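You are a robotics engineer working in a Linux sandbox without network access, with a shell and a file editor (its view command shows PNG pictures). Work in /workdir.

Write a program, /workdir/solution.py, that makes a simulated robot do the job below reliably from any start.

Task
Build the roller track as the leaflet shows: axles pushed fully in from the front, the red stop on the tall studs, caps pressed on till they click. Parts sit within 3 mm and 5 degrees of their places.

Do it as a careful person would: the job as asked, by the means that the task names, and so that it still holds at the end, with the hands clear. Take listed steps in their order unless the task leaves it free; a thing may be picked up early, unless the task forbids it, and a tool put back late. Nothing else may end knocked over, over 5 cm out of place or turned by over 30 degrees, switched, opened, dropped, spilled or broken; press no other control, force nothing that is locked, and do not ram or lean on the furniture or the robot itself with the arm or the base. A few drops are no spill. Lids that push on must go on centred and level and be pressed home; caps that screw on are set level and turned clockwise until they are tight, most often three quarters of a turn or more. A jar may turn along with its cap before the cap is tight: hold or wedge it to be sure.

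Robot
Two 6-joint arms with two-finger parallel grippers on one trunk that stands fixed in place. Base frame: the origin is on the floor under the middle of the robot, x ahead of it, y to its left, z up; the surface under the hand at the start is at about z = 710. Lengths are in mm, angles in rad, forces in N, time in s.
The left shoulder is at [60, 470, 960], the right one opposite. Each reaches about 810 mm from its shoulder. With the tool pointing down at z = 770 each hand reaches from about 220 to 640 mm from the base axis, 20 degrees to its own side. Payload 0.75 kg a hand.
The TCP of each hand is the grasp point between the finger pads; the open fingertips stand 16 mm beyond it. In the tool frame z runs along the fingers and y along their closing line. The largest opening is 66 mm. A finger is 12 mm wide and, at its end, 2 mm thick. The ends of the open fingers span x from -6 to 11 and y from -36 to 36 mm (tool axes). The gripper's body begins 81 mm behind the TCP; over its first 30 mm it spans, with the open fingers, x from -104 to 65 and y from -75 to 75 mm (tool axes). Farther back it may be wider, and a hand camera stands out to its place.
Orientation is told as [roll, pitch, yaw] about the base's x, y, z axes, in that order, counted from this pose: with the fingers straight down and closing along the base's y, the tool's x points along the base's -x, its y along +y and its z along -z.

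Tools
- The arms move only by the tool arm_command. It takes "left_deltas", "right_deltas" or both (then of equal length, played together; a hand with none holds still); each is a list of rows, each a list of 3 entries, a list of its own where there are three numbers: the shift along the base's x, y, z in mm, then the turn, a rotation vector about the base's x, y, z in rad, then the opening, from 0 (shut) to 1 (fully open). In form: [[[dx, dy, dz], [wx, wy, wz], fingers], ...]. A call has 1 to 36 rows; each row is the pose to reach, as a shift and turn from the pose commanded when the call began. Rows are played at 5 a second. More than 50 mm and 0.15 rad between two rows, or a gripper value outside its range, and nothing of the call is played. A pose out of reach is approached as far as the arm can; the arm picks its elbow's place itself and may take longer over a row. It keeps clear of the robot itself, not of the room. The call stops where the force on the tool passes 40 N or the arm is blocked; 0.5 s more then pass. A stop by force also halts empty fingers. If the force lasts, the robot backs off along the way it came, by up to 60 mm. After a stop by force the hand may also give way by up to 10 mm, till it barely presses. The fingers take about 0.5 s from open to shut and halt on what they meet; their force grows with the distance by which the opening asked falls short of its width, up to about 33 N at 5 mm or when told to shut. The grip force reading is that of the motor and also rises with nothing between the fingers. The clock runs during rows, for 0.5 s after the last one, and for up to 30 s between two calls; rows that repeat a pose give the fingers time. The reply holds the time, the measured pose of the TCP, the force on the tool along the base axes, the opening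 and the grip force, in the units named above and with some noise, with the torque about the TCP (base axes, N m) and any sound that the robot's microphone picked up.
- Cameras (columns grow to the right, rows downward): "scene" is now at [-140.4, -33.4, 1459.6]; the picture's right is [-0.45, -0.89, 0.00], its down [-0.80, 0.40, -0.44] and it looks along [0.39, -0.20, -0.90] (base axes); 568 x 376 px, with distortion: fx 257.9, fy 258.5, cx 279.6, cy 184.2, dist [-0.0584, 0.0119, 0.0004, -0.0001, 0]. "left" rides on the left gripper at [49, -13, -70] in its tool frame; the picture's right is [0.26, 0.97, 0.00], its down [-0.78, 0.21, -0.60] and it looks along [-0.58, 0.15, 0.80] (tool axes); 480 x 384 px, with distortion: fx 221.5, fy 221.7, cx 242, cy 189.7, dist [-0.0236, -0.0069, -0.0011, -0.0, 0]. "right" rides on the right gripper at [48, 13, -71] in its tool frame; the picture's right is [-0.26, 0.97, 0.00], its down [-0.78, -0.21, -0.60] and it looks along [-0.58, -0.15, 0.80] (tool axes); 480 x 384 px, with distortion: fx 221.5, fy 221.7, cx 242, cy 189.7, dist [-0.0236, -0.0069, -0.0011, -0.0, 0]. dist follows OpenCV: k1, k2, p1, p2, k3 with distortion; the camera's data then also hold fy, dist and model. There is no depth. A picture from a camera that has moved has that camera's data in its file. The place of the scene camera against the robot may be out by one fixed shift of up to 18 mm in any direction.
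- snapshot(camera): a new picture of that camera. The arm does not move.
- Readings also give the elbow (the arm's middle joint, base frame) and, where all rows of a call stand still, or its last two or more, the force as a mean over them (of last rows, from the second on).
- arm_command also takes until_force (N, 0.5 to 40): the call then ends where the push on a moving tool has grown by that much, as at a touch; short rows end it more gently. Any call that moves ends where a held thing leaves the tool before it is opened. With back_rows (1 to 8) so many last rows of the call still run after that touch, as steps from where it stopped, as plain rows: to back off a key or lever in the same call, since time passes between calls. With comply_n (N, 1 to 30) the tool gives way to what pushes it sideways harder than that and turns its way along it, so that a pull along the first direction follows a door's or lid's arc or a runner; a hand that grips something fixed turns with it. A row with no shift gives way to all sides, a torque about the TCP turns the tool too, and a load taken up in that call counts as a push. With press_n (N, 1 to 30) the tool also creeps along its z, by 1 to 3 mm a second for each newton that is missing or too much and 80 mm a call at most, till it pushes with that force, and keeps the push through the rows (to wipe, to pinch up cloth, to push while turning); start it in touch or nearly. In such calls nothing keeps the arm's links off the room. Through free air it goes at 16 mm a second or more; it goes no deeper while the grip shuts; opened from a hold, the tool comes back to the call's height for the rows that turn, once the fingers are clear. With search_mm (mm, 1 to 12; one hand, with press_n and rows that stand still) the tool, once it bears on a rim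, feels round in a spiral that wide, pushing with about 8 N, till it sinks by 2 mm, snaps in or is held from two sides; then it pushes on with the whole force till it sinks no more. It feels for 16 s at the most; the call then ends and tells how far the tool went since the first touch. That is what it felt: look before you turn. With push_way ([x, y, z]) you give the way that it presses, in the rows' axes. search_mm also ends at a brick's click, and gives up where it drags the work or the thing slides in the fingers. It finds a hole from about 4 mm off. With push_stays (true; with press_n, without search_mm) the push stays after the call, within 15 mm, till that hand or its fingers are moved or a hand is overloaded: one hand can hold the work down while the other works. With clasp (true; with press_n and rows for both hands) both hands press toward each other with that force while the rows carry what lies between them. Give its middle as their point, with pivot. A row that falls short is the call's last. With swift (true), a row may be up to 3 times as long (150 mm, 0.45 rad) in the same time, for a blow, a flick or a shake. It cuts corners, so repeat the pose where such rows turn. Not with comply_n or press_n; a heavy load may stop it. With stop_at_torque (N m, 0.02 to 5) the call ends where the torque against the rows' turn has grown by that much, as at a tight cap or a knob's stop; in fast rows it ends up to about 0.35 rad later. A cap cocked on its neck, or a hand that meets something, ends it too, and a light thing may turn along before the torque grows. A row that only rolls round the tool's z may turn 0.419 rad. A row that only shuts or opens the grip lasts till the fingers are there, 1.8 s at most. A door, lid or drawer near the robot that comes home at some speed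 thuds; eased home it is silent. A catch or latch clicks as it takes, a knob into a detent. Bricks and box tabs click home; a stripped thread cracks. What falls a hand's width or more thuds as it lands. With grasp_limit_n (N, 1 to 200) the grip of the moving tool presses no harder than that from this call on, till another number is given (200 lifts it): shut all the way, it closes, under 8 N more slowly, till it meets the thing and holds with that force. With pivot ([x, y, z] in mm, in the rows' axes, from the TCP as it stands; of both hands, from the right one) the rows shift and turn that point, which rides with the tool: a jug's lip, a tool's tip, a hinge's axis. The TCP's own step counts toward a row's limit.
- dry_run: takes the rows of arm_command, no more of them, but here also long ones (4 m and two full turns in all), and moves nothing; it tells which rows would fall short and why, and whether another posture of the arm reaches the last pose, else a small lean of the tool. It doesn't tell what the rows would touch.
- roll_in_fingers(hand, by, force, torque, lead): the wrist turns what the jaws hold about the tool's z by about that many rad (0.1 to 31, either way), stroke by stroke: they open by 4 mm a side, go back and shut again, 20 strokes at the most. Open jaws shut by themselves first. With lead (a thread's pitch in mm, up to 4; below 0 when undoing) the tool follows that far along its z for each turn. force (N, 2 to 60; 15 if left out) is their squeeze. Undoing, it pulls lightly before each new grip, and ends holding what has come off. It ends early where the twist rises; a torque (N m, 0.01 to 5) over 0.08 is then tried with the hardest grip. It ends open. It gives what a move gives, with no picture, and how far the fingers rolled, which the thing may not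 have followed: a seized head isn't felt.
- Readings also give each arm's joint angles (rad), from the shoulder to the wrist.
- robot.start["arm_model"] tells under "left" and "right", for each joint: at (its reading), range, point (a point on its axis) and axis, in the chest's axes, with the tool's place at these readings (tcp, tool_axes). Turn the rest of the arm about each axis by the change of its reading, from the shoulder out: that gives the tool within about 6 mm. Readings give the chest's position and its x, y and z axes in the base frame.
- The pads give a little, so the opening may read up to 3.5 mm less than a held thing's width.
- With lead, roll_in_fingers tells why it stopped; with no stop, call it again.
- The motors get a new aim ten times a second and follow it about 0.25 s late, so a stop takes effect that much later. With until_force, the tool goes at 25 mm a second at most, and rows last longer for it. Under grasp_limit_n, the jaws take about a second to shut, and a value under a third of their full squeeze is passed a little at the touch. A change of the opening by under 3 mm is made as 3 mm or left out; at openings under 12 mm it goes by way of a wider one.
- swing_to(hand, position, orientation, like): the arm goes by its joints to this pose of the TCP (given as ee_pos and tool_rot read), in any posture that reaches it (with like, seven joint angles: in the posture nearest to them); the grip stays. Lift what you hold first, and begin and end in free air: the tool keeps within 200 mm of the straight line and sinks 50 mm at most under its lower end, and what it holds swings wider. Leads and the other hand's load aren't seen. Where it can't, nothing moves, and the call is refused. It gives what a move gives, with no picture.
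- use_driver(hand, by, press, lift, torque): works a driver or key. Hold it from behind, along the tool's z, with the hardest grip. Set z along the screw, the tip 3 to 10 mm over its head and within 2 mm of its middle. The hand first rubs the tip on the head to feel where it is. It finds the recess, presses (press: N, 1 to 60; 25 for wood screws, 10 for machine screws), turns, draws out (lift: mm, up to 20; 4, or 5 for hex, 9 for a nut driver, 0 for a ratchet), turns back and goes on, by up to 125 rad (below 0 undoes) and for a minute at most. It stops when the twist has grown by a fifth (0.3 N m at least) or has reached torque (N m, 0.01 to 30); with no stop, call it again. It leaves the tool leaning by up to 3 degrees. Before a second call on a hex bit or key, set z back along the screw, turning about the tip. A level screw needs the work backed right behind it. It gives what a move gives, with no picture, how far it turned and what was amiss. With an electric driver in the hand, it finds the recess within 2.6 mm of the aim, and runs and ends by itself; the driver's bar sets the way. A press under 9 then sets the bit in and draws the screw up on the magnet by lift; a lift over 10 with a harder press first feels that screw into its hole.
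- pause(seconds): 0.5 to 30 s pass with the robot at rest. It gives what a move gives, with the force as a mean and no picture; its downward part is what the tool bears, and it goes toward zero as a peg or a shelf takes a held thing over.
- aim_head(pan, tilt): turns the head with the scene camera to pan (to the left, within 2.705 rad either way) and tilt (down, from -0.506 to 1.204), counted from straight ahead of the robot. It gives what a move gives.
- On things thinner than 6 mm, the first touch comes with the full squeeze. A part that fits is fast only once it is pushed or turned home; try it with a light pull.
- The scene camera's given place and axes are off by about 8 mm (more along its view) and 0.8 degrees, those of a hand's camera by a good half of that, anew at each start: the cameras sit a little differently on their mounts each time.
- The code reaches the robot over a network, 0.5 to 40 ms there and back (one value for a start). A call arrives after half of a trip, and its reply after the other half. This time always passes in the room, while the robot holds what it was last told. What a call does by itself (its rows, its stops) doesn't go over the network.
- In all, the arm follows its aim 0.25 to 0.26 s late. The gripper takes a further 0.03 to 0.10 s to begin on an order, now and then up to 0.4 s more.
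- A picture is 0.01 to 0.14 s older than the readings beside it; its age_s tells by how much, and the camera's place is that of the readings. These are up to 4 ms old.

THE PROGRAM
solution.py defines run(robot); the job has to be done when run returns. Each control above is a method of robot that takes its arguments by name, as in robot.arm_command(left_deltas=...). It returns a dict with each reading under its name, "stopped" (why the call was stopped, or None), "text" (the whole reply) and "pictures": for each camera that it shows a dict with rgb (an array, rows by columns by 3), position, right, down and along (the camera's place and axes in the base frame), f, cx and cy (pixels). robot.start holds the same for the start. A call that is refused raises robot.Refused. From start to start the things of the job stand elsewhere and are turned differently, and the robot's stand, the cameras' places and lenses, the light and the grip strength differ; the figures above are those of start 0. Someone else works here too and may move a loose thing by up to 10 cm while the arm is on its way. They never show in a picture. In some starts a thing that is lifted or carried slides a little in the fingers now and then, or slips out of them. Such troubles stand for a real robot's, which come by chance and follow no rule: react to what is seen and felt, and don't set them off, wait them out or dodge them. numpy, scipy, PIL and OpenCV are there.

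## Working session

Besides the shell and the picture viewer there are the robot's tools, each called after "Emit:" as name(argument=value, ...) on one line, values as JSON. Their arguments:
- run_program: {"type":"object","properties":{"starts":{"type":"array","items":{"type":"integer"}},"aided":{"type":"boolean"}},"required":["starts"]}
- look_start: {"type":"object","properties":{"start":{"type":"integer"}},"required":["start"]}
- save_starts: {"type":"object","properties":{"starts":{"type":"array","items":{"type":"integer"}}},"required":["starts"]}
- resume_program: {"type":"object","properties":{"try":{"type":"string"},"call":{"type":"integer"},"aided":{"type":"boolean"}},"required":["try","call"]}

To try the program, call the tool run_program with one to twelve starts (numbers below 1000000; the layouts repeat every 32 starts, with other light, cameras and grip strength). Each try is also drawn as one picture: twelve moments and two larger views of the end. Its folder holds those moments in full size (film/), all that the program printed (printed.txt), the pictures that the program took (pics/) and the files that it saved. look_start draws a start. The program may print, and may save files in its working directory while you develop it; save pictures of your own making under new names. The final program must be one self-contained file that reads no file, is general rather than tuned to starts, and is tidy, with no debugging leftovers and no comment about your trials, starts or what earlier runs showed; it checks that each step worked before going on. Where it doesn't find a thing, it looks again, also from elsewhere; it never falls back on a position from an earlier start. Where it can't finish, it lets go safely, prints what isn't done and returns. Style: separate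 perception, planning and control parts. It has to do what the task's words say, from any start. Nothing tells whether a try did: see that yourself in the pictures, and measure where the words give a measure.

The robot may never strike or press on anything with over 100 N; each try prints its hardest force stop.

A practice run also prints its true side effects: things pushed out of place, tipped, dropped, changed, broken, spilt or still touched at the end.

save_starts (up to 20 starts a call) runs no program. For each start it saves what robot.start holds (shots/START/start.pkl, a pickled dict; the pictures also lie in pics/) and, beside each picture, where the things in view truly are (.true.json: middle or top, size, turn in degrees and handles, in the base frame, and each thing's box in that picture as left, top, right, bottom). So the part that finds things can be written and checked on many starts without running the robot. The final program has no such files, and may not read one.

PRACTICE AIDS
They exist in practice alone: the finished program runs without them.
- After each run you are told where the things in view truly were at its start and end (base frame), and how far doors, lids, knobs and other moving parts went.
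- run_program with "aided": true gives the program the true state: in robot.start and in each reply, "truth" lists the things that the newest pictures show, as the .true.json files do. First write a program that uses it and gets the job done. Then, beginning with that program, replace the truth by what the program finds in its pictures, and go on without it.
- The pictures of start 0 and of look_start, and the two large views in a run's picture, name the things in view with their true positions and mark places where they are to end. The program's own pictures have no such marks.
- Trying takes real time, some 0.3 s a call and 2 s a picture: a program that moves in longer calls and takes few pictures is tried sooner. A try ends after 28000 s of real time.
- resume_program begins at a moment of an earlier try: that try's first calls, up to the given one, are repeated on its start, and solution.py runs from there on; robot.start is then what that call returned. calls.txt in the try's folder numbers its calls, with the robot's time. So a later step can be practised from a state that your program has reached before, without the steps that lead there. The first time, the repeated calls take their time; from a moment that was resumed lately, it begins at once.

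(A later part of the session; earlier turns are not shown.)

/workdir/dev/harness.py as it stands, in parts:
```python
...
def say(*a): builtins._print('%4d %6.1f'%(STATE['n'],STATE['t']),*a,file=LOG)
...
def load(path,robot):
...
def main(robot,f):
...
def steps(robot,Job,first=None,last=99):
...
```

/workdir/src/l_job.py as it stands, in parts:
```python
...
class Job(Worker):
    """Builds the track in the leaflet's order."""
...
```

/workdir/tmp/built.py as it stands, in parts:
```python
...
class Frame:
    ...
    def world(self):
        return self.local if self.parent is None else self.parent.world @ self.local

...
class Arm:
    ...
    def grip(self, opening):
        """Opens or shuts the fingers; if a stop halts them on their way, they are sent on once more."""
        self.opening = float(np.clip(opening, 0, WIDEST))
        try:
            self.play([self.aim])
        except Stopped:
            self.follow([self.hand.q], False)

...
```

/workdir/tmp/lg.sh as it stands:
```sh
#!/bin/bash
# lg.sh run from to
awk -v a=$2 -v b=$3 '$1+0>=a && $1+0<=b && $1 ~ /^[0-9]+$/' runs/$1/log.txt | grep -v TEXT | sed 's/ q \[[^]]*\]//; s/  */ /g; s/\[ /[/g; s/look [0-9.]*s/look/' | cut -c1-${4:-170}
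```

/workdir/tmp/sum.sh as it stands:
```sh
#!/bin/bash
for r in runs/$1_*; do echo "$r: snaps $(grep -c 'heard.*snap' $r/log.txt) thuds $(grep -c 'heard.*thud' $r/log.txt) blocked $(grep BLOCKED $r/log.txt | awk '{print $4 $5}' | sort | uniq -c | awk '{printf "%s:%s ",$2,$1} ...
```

```bash
cd /workdir; grep -E "BLOCKED axle 8|felt|pushed| home |placed axle" runs/040_start258/log.txt | sed 's/  */ /g' | cut -c1-120 | head -40; bash tmp/lg.sh 040_start277 300 318 140
```

```text
 410 508.3 placed axle 56/0.84 [-1.6 0.9]
 419 525.3 pushed [-1.3 0.7 0.6] [ 4. 1.6 -1.4]
 420 526.1 pushed [-0.9 0.9 -0.3] [ 8.9 1.9 -3.8]
 424 528.2 home 44/0.59 [ 0.5 -0.3 -0.3]
 479 612.8 BLOCKED axle 8 0 [11.6 5.2 -6.1]
 493 626.9 placed axle 54/0.91 [1.5 0.7]
 501 634.8 pushed [-1.8 1.3 -0.9] [ 3.9 2. -1.4]
 502 635.5 pushed [-1.8 1.1 -1.9] [ 8.5 1.6 -3.1]
 506 637.8 home 33/0.79 [ 0.8 0.4 -0.4]
 557 705.9 BLOCKED axle 8 0 [10.2 4.1 -3.1]
 563 715.2 BLOCKED axle 8 1 [11.1 4.3 -5. ]
 568 719.4 placed axle 55/0.93 [7.1 0.4]
 576 734.3 felt [-10.3 0.4 -1. ] [ 3. 2.3 -1.8]
 577 735.5 pushed [-2.2 0.8 -1. ] [ 4.8 3.5 -1.5]
 578 736.2 pushed [-1.9 1.3 -0.7] [10.8 4.4 -4.4]
 582 738.4 home 32/0.69 [ 0.8 -0. -0.5]
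 646 828.2 placed axle 47/0.87 [0.3 0.6]
 654 836.2 pushed [-1.8 0.2 -0.3] [ 5.1 3. -2.6]
 655 836.9 pushed [-1.5 0.4 -0.1] [ 9.9 4.8 -6.4]
 659 839.1 home 43/0.95 [ 0.5 -0.1 -0.9]
 714 919.9 BLOCKED axle 8 0 [ 9.9 6. -2.6]
 720 929.3 BLOCKED axle 8 1 [10.6 7.3 -2.8]
 725 933.0 placed axle 60/0.90 [7.2 0.3]
 733 947.6 felt [-10.3 -0.1 -0.8] [ 3.2 1.9 -1.7]
 734 948.8 pushed [-3. 0.2 -1.5] [ 5.5 4.5 -1.6]
 735 949.9 pushed [-2.9 0.1 -1.9] [10.2 2.6 -3.7]
 739 952.0 home 30/0.97 [ 0.6 -0. -1. ]
 795 1026.1 placed axle 53/0.91 [1.2 0.7]
 803 1034.5 pushed [-2.2 1. 0.6] [ 3.7 4.9 -2.2]
 804 1035.2 pushed [-1.9 1.4 0.6] [ 7.6 4.7 -4.2]
 808 1037.3 home 45/1.00 [ 0.2 0. -0.8]
 301 340.9 look kit 984/0.72 l [-0.1 -0.2 0.6 0.1 0. 0. ] r [0.1 0.5 0.8 0.1 -0.1 -0.1] roller [0.4 0. -0.6 -0.1 0.9 -0.1] 132/0.45
 301 340.9 keys [0.8 0.3 2.8 0.7 0.2 1.6]
 302 342.0 move r 2 miss [-0.3 -1.1 -1. -0.3 -0.1 -0.2] F [1.3, 1.5, 3.7] w 28.1
 304 342.0 look kit 897/0.76 l [0. -0.1 0.5 0.1 0. -0. ] r [-0. -0.2 -0.1 -0. 0.1 -0. ] roller [-0. 0.1 -0.2 0. -0.1 -0. ] 125/0.46
 304 342.0 keys [-0.4 -1.2 -1.1 -0.4 -1.4 -0.9]
 305 349.9 move r 36 miss [2.6 2.2 3.5 0.3 -0.5 -0. ] F [1.1, 1.4, 3.7] w 28.1
 307 349.9 look kit 849/0.73 l [0.3 -0.2 0.5 -0. -0.1 0. ] r [0.4 -0. 0. 0. -0.1 -0. ] roller [-0.7 -0. 0.6 -0.1 -0.8 0.1] 136/0.29
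 307 349.9 relocate roller 136 0.29 -> 113 0.57 score 0.58 [-3.3 0.1 7.4] [-0. -17.2 0.2]
 307 349.9 keys [9.8 -2.2 -14.7 6. 3.5 9. ]
 307 349.9 BLOCKED roller 28.3 0 [-1.1 -1.4 -3.7]
 308 353.1 move r 11 miss [0.1 0.5 4.1 -0. -0.1 0.1] F [-7.0, -5.1, 1.6] w 28.1
 310 353.1 look kit 1009/0.55 l [-0.2 -0.4 0.3 0. -0. -0. ] r [-1.6 1.2 4.1 0.6 -1. -0.7] roller [0.1 -0.1 -0.3 -0. -0.1 0.1] 116/0.54
 310 353.1 keys [-1.6 2.4 7.7 -1.6 1.5 9.2]
 312 353.1 look kit 1001/0.56 l [-0. -0.1 0.3 0. -0. -0. ] r [0.2 0.5 1.5 0.2 -0.2 -0.1] roller [0.1 -0. -0.1 -0. 0.3 0. ] 117/0.56
 312 353.1 keys [-1.4 2.9 44.6 -1.4 1.6 46.1]
 312 353.1 TROUBLE 0 a place is out of reach
 312 353.1 approach 10.0
 314 363.3 move r 41 miss [-0.8 0. -0.5 -0.1 0.1 -0.3] F [1.4, 1.6, 0.7] w 28.1
 315 369.8 move l 23 miss [0.4 1. 1.6 -0.2 -0.1 0. ] F [-1.3, 5.8, 2.1] w 65.9
 317 369.8 look kit 1309/0.69 l [-0.2 0.6 -0.4 -0.2 0.2 -0.2] r [0.5 -0.3 -0.9 -0.2 -0.2 0.2] roller [1.7 0. -7. -0.1 11.5 -0.2] 188/0.65
 317 369.8 approach 13.3
```

```bash
cd /workdir; cat tmp/two.py; python3 tmp/two.py 040s277:304 040s277:307 040s277:310; bash tmp/lg.sh 040_start277 318 345 140
```

```text
import sys;sys.path[:0]=['/workdir/dev']
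from offline import *
ims=[]
for a in sys.argv[1:]:
    run,n=a.split(':');run=run.replace('s','_start');L=at(run,int(n))
    for k in range(len(L['sides'])):
        im=cv2.imread(files(run)[L['shot']+k]);im=(255*(im/255.)**0.6).astype(np.uint8);cv2.putText(im,a,(5,15),0,0.5,(255,255,255));ims.append(im)
viz.montage(ims,4 if len(ims)>6 else 2 if len(ims)<5 else 3,'/workdir/tmp/m.png')
 319 382.8 move r 54 miss [0. -0.2 1.5 0.1 -0.3 0. ] F [-3.9, -3.5, 1.1] w 28.1
 321 382.8 look kit 1372/0.74 l [0.2 0.1 0.3 0. -0.2 -0.1] r [1.4 -1. -1.8 -0. 0. 0.1] roller [-0.8 -0.1 0.2 0. 0.4 0.1] 161/0.58
 322 385.2 move r 2 miss [-0.9 -1. -0.2 -0.3 0.5 0.1] F [0.4, 0.1, 1.3] w 28.1
 324 385.2 look kit 1354/0.72 l [-0.1 0.2 0.1 -0. -0. -0. ] r [-0.2 -0.2 0.5 -0. 0.1 0. ] roller [-0. 0. -0. 0.1 0.1 -0. ] 160/0.59
 324 385.2 keys [-1.2 -1.2 1. -1.2 -1. -0.1]
 325 386.2 move r 1 miss [-0.2 -1. -0.9 -0.3 0.4 -0. ] F [-0.4, 0.4, 0.5] w 28.1
 327 386.2 look kit 1276/0.73 l [-0. 0.1 0. 0. 0. -0. ] r [-0. 0.4 0.6 0.1 -0. -0. ] roller [0.1 0. -0.2 0.1 0.2 -0. ] 158/0.59
 327 386.2 keys [-0.5 -0.5 0.2 -0.5 -0.6 -0.5]
 328 394.2 move r 36 miss [-1.5 -0.7 -1.5 -0.5 0.4 -0. ] F [-2.4, -1.5, 1.5] w 28.1
 330 394.2 look kit 1175/0.76 l [-0.1 -0.3 -0.1 -0. 0. -0.1] r [0.2 -0.1 0. -0.1 0. -0. ] roller [-0. -0. -0.1 0. 0.2 -0. ] 142/0.68
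 330 394.2 keys [-1.3 -0.7 -0.9 -1.3 -0.9 -1.7]
 330 394.2 keys [-1.3 -0.7 20.9 -1.3 -0.9 20.1]
 331 395.3 move r 1 miss [-0. 1.8 2.1 -0.2 -0. 0.1] F [0.8, 1.3, 1.3] w 28.1
 333 395.3 look kit 1074/0.77 l [0.8 0.6 -0.1 0. -0. 0.1] r [-0.6 0.1 -0.8 0.1 0.1 0.1] roller [-0. -0. 0.2 0.1 -0.2 -0. ] 141/0.60
 333 395.3 keys [-0.7 1.7 1.1 -0.7 2. 1.3]
 334 396.5 move r 2 miss [-2.2 0.6 -0.4 -0.1 0.4 -0. ] F [-6.5, -4.3, 5.5] w 28.1
 336 396.5 look kit 924/0.68 l [0. 0. -0.1 -0. 0. 0. ] r [0.8 -0.1 0.7 0. -0.1 -0.1] roller [-0.1 -0. 0.1 0. -0.7 0. ] 118/0.65
 336 396.5 keys [-1.4 0.4 0.1 -1.4 0.5 0.6]
 338 399.1 move r 4 miss [2.2 0.8 1.1 0.3 -0.2 -0.1] F [-1.7, -0.5, -2.9] w 37.1
 341 400.0 look kit 1389/0.78 l [-0.1 -0.2 -0.3 0. 0. 0.1] r [-0.1 -0.8 -0.6 -0.2 -0. 0. ]
 341 400.0 keys [-0.9 0.8 -0. -0.9 0.9 1. ]
 341 400.0 placed roller 114/0.99 [1. 1.3]
 342 401.3 == checkpoint roller; resume call 342 cpu 75
 342 401.3 === step 7 roller [21.]
 342 401.3 fetch 1.0 left [-130.5 258.5 15.2] [-129.5 200. 15. ]
 343 413.4 move l 20 miss [-0.1 -2.1 0.6 0.1 -0.4 -0.2] F [-3.7, 3.9, 1.1] w 65.9
 344 413.4 look kit 500/0.94 l [0.6 1.1 -1.1 -0. -0.1 -0. ]
 344 413.4 target roller 110/1.00 [0.2 0.3 0.2]
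 345 414.5 move l 2 miss [-0.2 -2.1 1.5 -0. -0. 0. ] F [0.2, -1.9, 2.9] w 65.9
```

View /workdir/tmp/m.png

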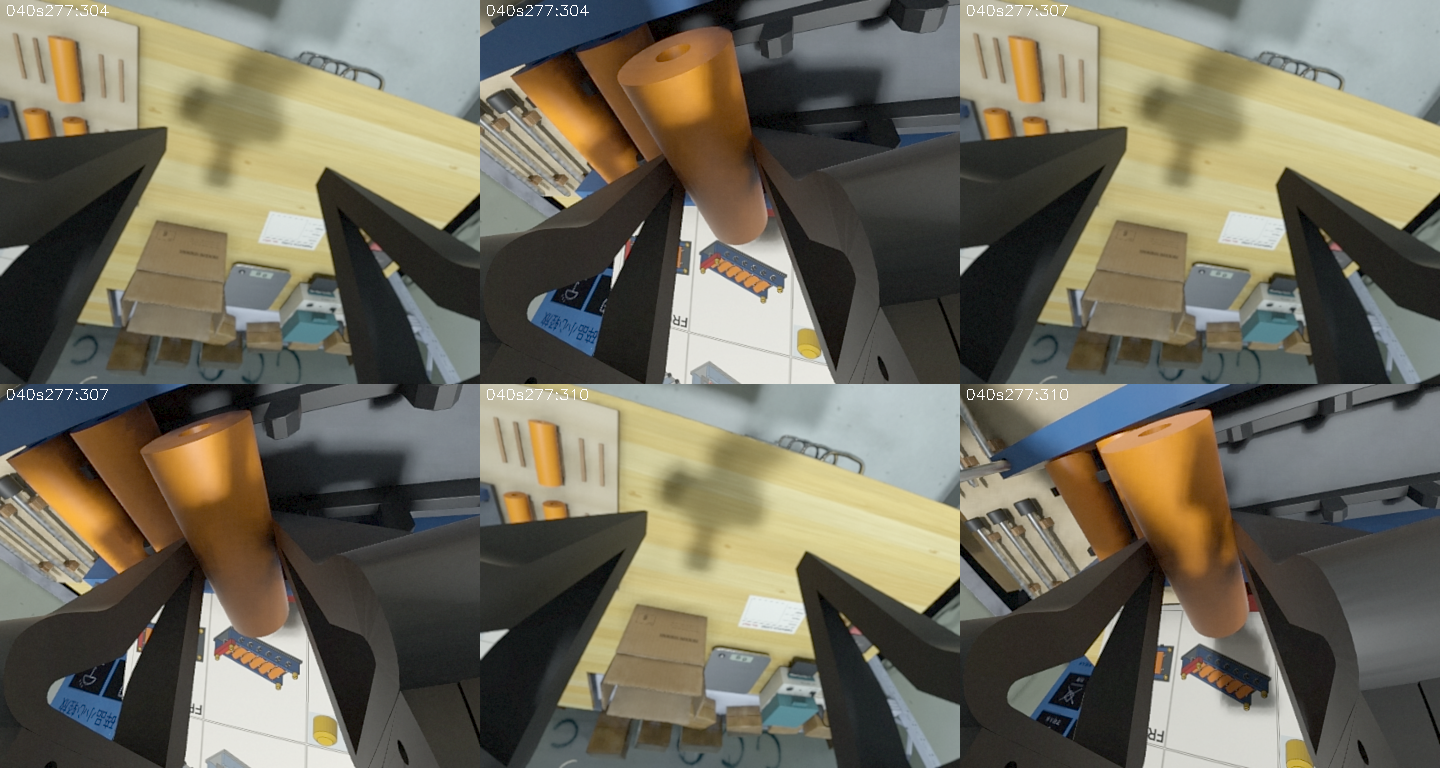

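```bash
cd /workdir; grep -H "slipped out" runs/0[234]*_start*/log.txt | sed 's/  */ /g; s/runs\///; s/\/log.txt://' | cut -c1-100 | awk '{k=$1; sub(/^[0-9]*_/,"",k)} !s[k $7]++' | head -30; bash tmp/lg.sh 040_start260 846 875 150
```

```text
020_start1 790 839.4 TROUBLE 4 the axle slipped out of the fingers
020_start11 525 550.7 TROUBLE 1 the axle slipped out of the fingers
020_start14 34 55.1 TROUBLE 0 the rail slipped out of the fingers
020_start21 65 78.4 TROUBLE 0 the rail slipped out of the fingers
022_start14 214 172.5 TROUBLE the rail slipped out of the fingers
024_start38 863 936.0 TROUBLE 0 the stop slipped out of the fingers
024_start78 410 459.7 TROUBLE 0 the axle slipped out of the fingers
030_start115 953 1195.0 TROUBLE 0 the stop slipped out of the fingers
030_start141 856 1058.1 TROUBLE 1 the axle slipped out of the fingers
040_start260 853 1013.6 TROUBLE 0 the stop slipped out of the fingers
 846 1005.7 move r 2 miss [-0.4 -0.1 -1. -0.2 0.1 -0. ] F [-8.0, -2.9, 1.5] w 31.7
 847 1005.7 look kit 461/0.82 r [0.2 0.8 0.2 -0. 0.1 0. ]
 847 1005.7 close 163/0.96 [-0.2 0.6 5.3]
 848 1006.6 move r 1 miss [-0. 1.4 1.8 0.2 -0.1 0.1] F [8.2, 3.7, -3.5] w 31.7
 849 1006.6 look kit 457/0.78 r [-0.2 -0.2 -0.7 -0.1 -0. 0. ]
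 849 1006.6 close 167/0.78 [-0.3 1.1 1. ]
 851 1008.8 move r 3 miss [-1.2 -1.6 -2. -0.3 0.3 0.1] F [3.4, 1.9, -3.3] w 19.1
 852 1008.8 look kit 456/0.81 r [-0.1 0.1 -0.4 0.1 -0.1 -0. ] stop [0. -0.2 0.9 -0.3 0.1 -0.2] 162/0.84
 852 1008.8 approach 0.1
 853 1013.6 STOPPED arm_command stopped in row 17 (right hand): the held thing left the tool; the commanded pose is now the measured one
 853 1013.6 TROUBLE 0 the stop slipped out of the fingers
 855 1016.2 move r 3 miss [3.1 1.1 6.3 0.3 -1.2 0.2] F [5.8, 1.7, -0.8] w 65.9
 857 1016.9 look kit 741/0.78 r [0.1 0.9 0.2 0. 0.2 -0. ]
 857 1016.9 review 304 0.66
 857 1016.9 seek stop 20 [74.6 -91.7 11. ] [0.5 0.2 72.7] 0.51 44/0.48 1
 857 1016.9 seek stop 20 [65.9 -94.4 22.7] [0.4 0.2 74.3] 0.52 52/0.40 1
 857 1016.9 seek stop 20 [126.2 -111.5 16.1] [49.5 -35.8 60.4] 0.63 40/0.68 0.8
 857 1016.9 seek stop 20 [63.3 -99.2 31.3] [2.2 11. 79.1] 0.65 65/0.45 0.8
 857 1016.9 seek stop 20 [61.5 -99.1 32.3] [-10. 1.4 -100.8] 0.65 62/0.42 0.8
 857 1016.9 seek stop 20 [97.8 -119. 61.2] [16.2 4.9 76.2] 0.47 89/0.37 0.8
 857 1016.9 seek stop 22.0 [76.6 -90.6 9.2] [0. -0. 72.6] 0.49 35/0.60 1
 857 1016.9 seek stop 22.0 [66.2 -94.7 23. ] [0.4 -0.4 75.8] 0.52 40/0.42 1
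 857 1016.9 seek stop 22.0 [138.4 -114.3 15.7] [35.7 -41.3 66. ] 0.62 35/0.60 0.8
 857 1016.9 seek stop 22.0 [66.8 -99.9 34.3] [6.1 17.3 81.2] 0.65 47/0.62 0.8
 857 1016.9 seek stop 22.0 [59.2 -99. 38.2] [1.5 12.7 79. ] 0.64 51/0.55 0.8
 857 1016.9 seek stop 22.0 [92. -107.5 39.4] [3.9 13.3 79. ] 0.45 39/0.54 0.8
 858 1020.4 move r 7 miss [-0.4 -0.3 -1.6 -0.1 0.2 -0.2] F [-5.2, 0.4, 1.0] w 65.9
 859 1020.4 look kit 511/0.60 r [0.1 -0.1 0.5 -0.1 -0. -0. ]
 859 1020.4 review 225 0.74
 860 1024.9 move r 17 miss [-1. -0.6 -1.3 0.1 0.1 -0. ] F [-7.0, 0.9, 1.0] w 65.9
 861 1024.9 look kit 452/0.65 r [-0.2 -0.5 -0.3 0.1 0.2 0.1]
 861 1024.9 review 160 0.46
 861 1024.9 seek stop 20 [86.4 -76. 9.8] [0.4 0.1 50.7] 1.79 129/0.45 1
 861 1024.9 seek stop 20 [72.1 -77.3 23.4] [-0.1 0.3 50.3] 1.52 174/0.40 1
 861 1024.9 seek stop 20 [109.8 -110.1 25. ] [67.5 -36.3 50. ] 1.57 184/0.54 0.8
 861 1024.9 seek stop 20 [84.5 -88.3 15.8] [-27.1 35.4 46.1] 2.09 129/0.40 0.8
 861 1024.9 seek stop 20 [74.1 -100.5 45.6] [-28.9 82.2 79.5] 2.07 234/0.42 0.8
 861 1024.9 seek stop 20 [87. -107.7 42.2] [82.3 -35.5 41.8] 2.65 268/0.76 0.8
 861 1024.9 seek stop 22.0 [86.5 -76.2 9.5] [0.2 0.4 50.2] 1.82 153/0.39 1
 861 1024.9 seek stop 22.0 [72.4 -77.1 22.6] [0.6 0.8 51.2] 1.5 154/0.39 1
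 861 1024.9 seek stop 22.0 [85.9 -106.5 41.4] [81.8 -39.9 39.3] 2.11 251/0.75 0.8
 861 1024.9 seek stop 22.0 [83.8 -73.2 23.6] [2.5 -37.5 33.1] 2.15 101/0.40 0.8
 861 1024.9 seek stop 22.0 [57.3 -98.8 64.2] [49.2 -24.7 51.9] 2.04 251/0.22 0.8
 861 1024.9 seek stop 22.0 [84. -131. 68.6] [-2.6 -16.5 45.6] 1.73 259/0.31 0.8
 861 1024.9 seek stop 20 [47.8 -98.3 39.3] [-16.7 8.1 -85.4] 0.99 243/0.09 0.9
 861 1024.9 choose [(113, 20, -108, 0), (87, 20, -108, 0), (87, 20, -108, 0), (87, 20, -108, 0), (83, 20, -108, 0)]
 861 1024.9 choose [(95, 20, -108, 0), (64, 20, -108, 0), (31, 22, -108, 3), (28, 20, -107, 0), (21, 22, -108, 3)]
 861 1024.9 stop [87. -107.6 41.5] 260 0.93
 861 1024.9 fetch 10.2 right [87. -107.6 41.5] None
 862 1038.0 move r 33 miss [-0.5 -0.7 0.5 -0.1 -0. -0.1] F [1.4, 0.3, 2.3] w 65.9
 863 1038.0 look kit 730/0.88 r [-0.1 -0.3 -0.4 0.1 0.1 0. ]
 863 1038.0 target stop 91/0.95 [-0.1 -0.1 -0.3]
 864 1039.1 move r 2 miss [1. -1. 2. 0. -0.3 0.2] F [11.7, 2.3, -1.0] w 65.9
 865 1039.1 look kit 700/0.87 r [-0.1 0.1 0. -0. 0.1 -0. ]
 865 1039.1 target stop 96/0.89 [0.1 -0. -0.3]
 867 1041.3 move r 3 miss [1.1 -0.1 0.8 -0.1 -0.4 0.1] F [11.2, 2.3, -1.8] w 31.9
 868 1041.3 look kit 697/0.87 r [-0.2 -0.1 -0.5 0. 0. -0. ]
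 868 1041.3 close 100/0.95 [3.6 -0.2 5.9]
 869 1042.4 move r 2 miss [1.1 -0.7 1.5 0.1 -0.3 -0.2] F [9.9, 2.0, -2.3] w 31.9
 870 1042.4 look kit 705/0.84 r [-0.1 0.5 -0.5 0. -0. 0.1]
 870 1042.4 close 114/0.93 [1.1 -0.2 1.2]
 872 1044.7 move r 3 miss [-0.5 0.3 0.6 -0. 0.3 -0.2] F [5.4, 0.8, -2.7] w 19.5
 873 1044.7 look kit 755/0.84 r [0.4 0.2 0. -0.1 -0. 0.1] stop [0.1 -0.1 0.5 0.2 -0.2 -0.1] 115/0.95
 873 1044.7 approach 2.2
 874 1048.3 move r 13 miss [-0.4 0.1 -0.1 -0.1 0. -0.1] F [1.2, 0.4, 0.6] w 19.5
```

```bash
cd /workdir; cat dev/rough.py; cat dev/harness.py; grep -h "checkpoint" runs/040_start262/log.txt | awk '{print $5,$8}' | tr '\n' ' '
```

```text
import sys;sys.path[:0]=['/workdir/src','/workdir/dev']
from harness import *
from l_job import *
class Rough(Job):
    def drop(s,arm,t):
        part=s.scene.load(arm.hand);q=arm.hand.posture(t@inv(part.local))
        if q is None or s.space(arm).clearance(q,hand_skin(30),3)<1 or not s.try_travel(arm,q): return False
        part.detach();arm.grip(part.kind.width+12);s.scene.lose(part);say('TIPPED',part.kind.name,t[:3,3])
        arm.move(arm.hand.local@pose(-50*Z));s.back_off(arm);return True
    def stop(s):
        if not s.scene.setbacks:
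            arm=s.fetch(STOP,stop_seat());part=s.scene.load(arm.hand);r=part.world[:3,:3];k=int(-s.scene.hands[0].base[0,3])//50%2
            for at in ([(-130,20,30)],[(100,-10,42),(100,-10,55)])[k]:
                for a in (70,-70,60,-60,50,-50):
                    if s.drop(arm,pose(at,rot(Y*a*DEG)@r)): return Job.stop(s)
        Job.stop(s)
"""Dev wrapper: logs every call, overlays of every fit, checkpoints."""
import os;os.environ['OPENBLAS_NUM_THREADS']='1'
import sys,pickle,time,os,io,traceback,builtins,json
sys.path[:0]=['/workdir/src','/workdir/dev']
import numpy as np,cv2
import g_scene,d_vision,viz,j_arm
from g_scene import *
np.set_printoptions(precision=1,suppress=True,linewidth=220)
LOG=open('log.txt','w',buffering=1);CALLS=[];STATE=dict(n=0,t=0,truth=None,draw=True,job=None);CPU0=time.process_time()
def say(*a): builtins._print('%4d %6.1f'%(STATE['n'],STATE['t']),*a,file=LOG)
if not hasattr(builtins,'_print'): builtins._print=builtins.print
for m in list(sys.modules.values()):
    if getattr(m,'__file__',None) and '/workdir/src' in m.__file__: m.print=say
def kind_id(k):
    import c_model
    return next(n for n,v in vars(c_model).items() if v is k)
class Spy:
    def __init__(s,robot): s.robot=robot;s.start=robot.start;s.Refused=robot.Refused;STATE['t']=robot.start.get('time',0)
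    def __getattr__(s,name):
        f=getattr(s.robot,name)
        def call(**k):
            r=f(**k);STATE['n']+=1
            if 'time' in r: STATE['t']=r['time']
            if 'truth' in r: STATE['truth']=r['truth']
            if name=='snapshot': STATE['shots']=STATE.get('shots',0)+1
            if name!='snapshot':
                CALLS.append((STATE['n'],name,k,{a:b for a,b in r.items() if a not in('pictures','truth')}))
                if r.get('stopped'): say('STOPPED',name,r['stopped'])
            for l in r.get('text','').split('\n'):
                if l and not l.startswith(('time','left_','right_','left joints','right joints','chest','head pan')) and (name!='snapshot' or 'heard' in l): say('TEXT',name,l[:200])
            return r
        return call
def show(scene,tag=''):
    if not STATE['draw'] or scene.fit is None: return
    os.makedirs('fit',exist_ok=True)
    ims=[viz.draw(e,1.5,text='%d %s'%(STATE['n'],tag)) for e in scene.fit.edges]
    if ims: viz.montage(ims,len(ims),'fit/%04d.jpg'%STATE['n'])
def wrap(cls,name,after):
    f=getattr(cls,name)
    def g(s,*a,**k):
        t=time.process_time();r=f(s,*a,**k);after(s,r,time.process_time()-t,*a,**k);return r
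    setattr(cls,name,g)
def d6(v): return np.r_[v[:3],v[3:]/DEG]
def after_look(s,r,dt,hands,*a,**k):
    show(s,'look');f=s.fit
    out=['%s %s'%(h.side[0],d6(h.freedom()[1]@f.total[f.slices[f.estimates.index(h)]])) for h in hands if h in f.estimates]
    out+=['%s %s %d/%.2f'%(p.kind.name,d6(f.total[f.slices[f.estimates.index(p)]]),*f.support([p])) for p in s.parts if p.parent and p in f.estimates]
    say('look %.2fs'%dt,'kit %d/%.2f'%f.support([s.kit]+s.parts),*out)
def versus(s):
    T=STATE['truth'];T=T['things'] if isinstance(T,dict) else T
    if not T: return
    for t in T:
        if 'rail' in t['name'] and abs(t['centre'][2]-755)<2:
            R=STATE.setdefault('rails',{});R[round(t['centre'][0]/30)]=t['centre']
    R=list(STATE.get('rails',{}).values())
    for p in s.parts:
        if p.parent and R:
            front=min(R);mine=min(s.built(RAIL),key=lambda r:r.world[0,3]).world[:3,3];o=np.array(front)-mine
            c=[t for t in T if p.kind.name in t['name']]
            if c:
                t=min(c,key=lambda t:norm(np.array(t['centre'])-o-p.world[:3,3]));ax=p.world[:3,0]
                say('TRUTH true-est',np.array(t['centre'])-o-p.world[:3,3],'yaw',t['yaw'],'tilt',t['tilt'],'z',np.array(t['foot_top_z'])-o[2],'est yaw %.1f pitch %.1f z %.1f'%(np.degrees(np.arctan2(ax[1],ax[0])),np.degrees(np.arcsin(ax[2])),p.world[2,3]))
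wrap(Scene,'look',after_look)
wrap(Scene,'look',lambda s,*a,**k:versus(s))
LOOKS=open('looks.pkl','wb') if not os.environ.get('OFFLINE') else None
def _pre(f):
    def g(s,hands,windows=(5,3,2),sliding=0.5):
        if LOOKS:
            f32=lambda a:np.asarray(a,np.float32)
            pickle.dump(dict(n=STATE['n']+len(hands),shot=STATE.get('shots',0),sides=[h.side for h in hands],windows=windows,sliding=sliding,
              parts=[(kind_id(p.kind).lower(),p.local,p.cov,p.parent and p.parent.side,p.built) for p in s.parts],
              hands=[(h.errors,h.cov,h.q,h.opening,h.base,h.camera.local,h.gain) for h in s.hands]),LOOKS);LOOKS.flush()
        return f(s,hands,windows,sliding)
    return g
Scene.look=_pre(Scene.look)
wrap(Scene,'register',lambda s,r,dt,h,*a:(show(s,'register'),say('register',h.side,r,d6(h.freedom()[1]@h.errors),'%.1fs'%dt)))
wrap(Scene,'overview',lambda s,r,dt:(show(s,'overview'),say('overview',r,inv(s.hands[0].base)[:3,3],len(s.parts),'%.1fs'%dt)))
wrap(Scene,'mount_camera',lambda s,r,dt,h,p:say('mount',h.side,r,h.camera.local[:3,3],'%.1fs'%dt))
MOVES=[]
wrap(Scene,'relocate',lambda s,r,dt,*a:None)
def after_follow(s,r,dt,postures,*a,**k):
    h=s.hand;MOVES.append((STATE['n'],h.side,postures[-1],h.q,s.aim,s.way,s.bias.copy(),h.chain.loads(h.q)))
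    say('  move',h.side[0],len(postures),'miss',d6(gap(h.local,h.place(postures[-1]))),'q',(h.q-postures[-1])*1e3,'F',s.reply[h.side+'_contact_force'],'w',h.opening)
wrap(j_arm.Arm,'follow',after_follow)
class Pick(pickle.Pickler):
    def persistent_id(s,o):
        import c_model
        if isinstance(o,Spy): return 'robot'
        if isinstance(o,c_model.Kind): return 'kind:'+kind_id(o)
        if isinstance(o,(d_vision.Fit,d_vision.Picture,Solid)): return 'none'
def save(job,tag):
    os.makedirs('ck',exist_ok=True);Pick(open('ck/%04d.pkl'%STATE['n'],'wb')).dump((job,STATE['n']));say('== checkpoint',tag,'cpu %.0f'%(time.process_time()-CPU0))
def load(path,robot):
    import c_model
    class Un(pickle.Unpickler):
        def persistent_load(s,i): return robot if i=='robot' else None if i=='none' else getattr(c_model,i[5:])
    job,STATE['n']=Un(open(path,'rb')).load();job.scene.pictures=[]
    if not hasattr(job.scene,'last_seen'): job.scene.last_seen={}
    if not hasattr(job,'clicks_before'): job.clicks_before={}
    for a in job.arms:
        if not hasattr(a,'clicks'): a.clicks=0
    for p in job.scene.parts: p.solids=p.kind.solids;p.firm=getattr(p,'firm',False)
    job.scene.kit.solids,job.scene.room.solids=kit_solids(),room_solids()
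    for h in job.scene.hands:
        h.solids=hand_solids()+[camera_solid()]
        for f,s in zip(h.fingers,(-1,1)): f.solids=finger_solids(s)
    return job
def main(robot,f):
    for m in list(sys.modules.values()):
        if getattr(m,'__file__',None) and '/workdir/src' in m.__file__: m.print=say
    pickle.dump({k:v for k,v in robot.start.items() if k!='truth'},open('start.pkl','wb'))
    try: f(Spy(robot))
    except Exception: say(traceback.format_exc());builtins._print(traceback.format_exc().splitlines()[-1][:200])
    else: builtins._print(' '*1500)

try:
    import ctypes,glob
        lib=ctypes.CDLL(f)
        for n in('openblas_set_num_threads','openblas_set_num_threads64_','scipy_openblas_set_num_threads','scipy_openblas_set_num_threads64_'):
            if hasattr(lib,n): getattr(lib,n)(1)
except Exception as e: say('threads',e)
def find_checkpoint(robot):
    t=robot.start['time']
    for d in sorted(glob.glob('/workdir/runs/*/ck/index.txt'),reverse=True):
        for l in open(d):
            n,tt,k,q=l.split()
            if abs(float(tt)-t)<60 and q==str(robot.start.get('right_joint angles')).replace(' ','')+str(robot.start.get('left_joint angles')).replace(' ',''): return os.path.dirname(d)+'/%04d.pkl'%int(n),int(k)
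def steps(robot,Job,first=None,last=99):
    k0=0
    if robot.start.get('time',1)>0: path,k0=find_checkpoint(robot);w=load(path,robot);say('resumed',path)
    else: w=Job(robot)
    todo=[(kind,step,a,c) for _,kind,step,turns in w.stages() for c,a in enumerate(turns)]
    for k,(kind,step,a,c) in enumerate(todo):
        if k0<=k<=last and (first is None or k==0 or k in first):
            say('=== step',k,step.__name__,np.array(a))
            if reason:=w.persist(step,*a):
                say('FAILED',k,reason);builtins._print('FAILED',k,reason[:80])
                if k==0 or kind and len(w.scene.built(kind))<=c: break
            r=robot.pause(seconds=0.5);w.scene.read(r);save(w,'%s; resume call %d'%(step.__name__,STATE['n']))
            open('ck/index.txt','a').write('%d %f %d %s\n'%(STATE['n'],r['time'],k+1,(str(r['right_joint angles'])+str(r['left_joint angles'])).replace(' ','')))
    say('=== retire',w.persist(w.retire))
    return w
survey; 20 bring_forward; 21 rail; 70 rail; 117 roller; 154 roller; 227 roller; 300 roller; 340 roller; 377 roller; 418 axle; 493 axle; 572 axle; 651 axle; 728 axle; 804 axle; 881 stop; 917 cap; 991 cap; 1062 cap; 1106 cap; 1148 inspect; 1154 
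```

```bash
cd /workdir; for a in 024_start38:863 030_start115:953 024_start78:410 030_start141:856 020_start14:34 020_start21:65; do r=${a%:*}; n=${a#*:}; echo "== $r"; bash tmp/lg.sh $r $((n-6)) $n 110 | grep -E " move |STOPPED|close|TROUBLE" | tail -5; done
```

```text
== 024_start38
 858 932.0 move r 1 miss [-0.1 0.3 -0.3 0.1 -0.2 -0.1] F [-9.4, -5.2, 2.0] w 31.8
 859 932.0 close 144/0.98 [0. 0.2 -1. ]
 861 934.2 move r 3 miss [-0.7 -1.4 0.4 -0.2 -0.3 0.1] F [8.3, 5.0, -4.7] w 19.6
 863 936.0 STOPPED arm_command stopped in row 4 (right hand): the held thing left the tool; the commanded pose
 863 936.0 TROUBLE 0 the stop slipped out of the fingers
== 030_start115
 948 1185.8 close 124/0.98 [0.7 -0.6 -0. ]
 950 1188.0 move r 3 miss [-0.2 1.8 0.4 0.2 -0.1 0. ] F [10.0, 4.1, -4.9] w 19.5
 952 1192.7 move l 18 miss [0.9 -0.1 -1. 0.1 -0. -0.3] F [5.2, -3.1, 0.5] w 66.0
 953 1195.0 STOPPED arm_command stopped in row 5 (right hand): the held thing left the tool; the commanded pos
 953 1195.0 TROUBLE 0 the stop slipped out of the fingers
== 024_start78
 404 442.9 move r 1 miss [0.3 -0.3 0.9 -0.1 0.2 -0.4] F [-5.0, -0.1, 8.6] w 27.9
 405 442.9 close 101/0.56 [0.7 0. 0.2]
 407 445.0 move r 3 miss [-0.6 0.1 -0.9 0. 0.2 0.3] F [4.3, -1.1, -4.5] w 14.6
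 410 459.7 STOPPED arm_command stopped in row 29 (right hand): the held thing left the tool; the commanded pos
 410 459.7 TROUBLE 0 the axle slipped out of the fingers
== 030_start141
 851 1040.2 close 49/0.49 [-0.7 -0.5 -0.7]
 853 1042.5 move r 3 miss [-3.1 -1.3 -16.1 -0.9 0.8 -0.3] F [7.6, 6.0, -17.9] w 14.4
 855 1055.4 move l 26 miss [-0.4 -0. -0.5 0.1 0.1 -0.4] F [5.2, -2.2, 1.9] w 65.9
 856 1058.1 STOPPED arm_command stopped in row 8 (right hand): the held thing left the tool; the commanded pos
 856 1058.1 TROUBLE 1 the axle slipped out of the fingers
== 020_start14
 29 49.7 move r 2 miss [0.5 0.3 0.4 0.3 -0.3 -0.1] F [0.8, 1.1, 2.8] w 30.0
 30 49.7 close 240/0.63 [0.7 0.1 0.1]
 32 51.9 move r 3 miss [-1.6 -0.6 -1.9 -0.2 0.3 0.1] F [-0.8, -1.1, -5.5] w 13.7
 34 55.1 STOPPED arm_command stopped in row 8 (right hand): the held thing left the tool; the commanded pose i
 34 55.1 TROUBLE 0 the rail slipped out of the fingers
== 020_start21
 59 73.9 move r 20 miss [-0.7 -0.9 2. 0.3 0.5 -0.1] F [-3.3, -4.6, 9.5] w 13.3
 62 74.9 move r 1 miss [-1.7 -1.1 -8.3 -0.1 0.5 0. ] F [-9.8, -4.8, -6.4] w 13.3
 65 78.4 STOPPED arm_command stopped in row 11 (right hand): the held thing left the tool; the commanded pose 
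 65 78.4 TROUBLE 0 the rail slipped out of the fingers
```

```bash
cd /workdir; cat > dev/drops.py <<'EOF'
import sys;sys.path[:0]=['/workdir/src','/workdir/dev']
from harness import *
from l_job import *
class Drops(Job):
    """Lets go of parts on the way, to practise finding them again."""
    KINDS=('rail','roller','axle','stop','cap')
    def __init__(s,robot):
        Job.__init__(s,robot);s.rng=np.random.default_rng(int(abs(robot.start['left_ee_pos'][0])*1000))
        s.due={k.name:int(s.rng.integers(k.count)) for k in KINDS if k.name in s.KINDS};s.armed=False
    def pick(s,part,*a):
        arm=Job.pick(s,part,*a);n=part.kind.name
        s.armed=s.due.get(n)==0;s.due[n]=s.due.get(n,-1)-1
        return arm
    def try_travel(s,arm,goal):
        part=s.scene.load(arm.hand)
        if not(part and s.armed): return Job.try_travel(s,arm,goal)
        def follow(postures,free=True):
            s.armed=False;k=int(s.rng.integers(1,min(len(postures),30)+1));Arm.follow(arm,postures[:k],False)
            say('DROPPED',part.kind.name,k,len(postures),part.world[:3,3]);arm.grip(part.kind.width+8);arm.grip(0)
            Arm.follow(arm,postures[k:] or postures[-1:])
        arm.follow=follow
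        try: return Job.try_travel(s,arm,goal)
        finally: del arm.follow
EOF
cat > solution.py <<'EOF'
import sys;sys.path[:0]=['/workdir/src','/workdir/dev']
from drops import *
def run(robot): main(robot, lambda r: steps(r, Drops))
EOF
sed -i 's/grep -E "TROUBLE|/grep -E "DROPPED|TROUBLE|/' tmp/sum.sh; python3 -c "
import os;os.environ['OFFLINE']='1';os.chdir('/tmp');import sys;sys.path[:0]=['/workdir'];import solution"
```

```text
(no output)
```

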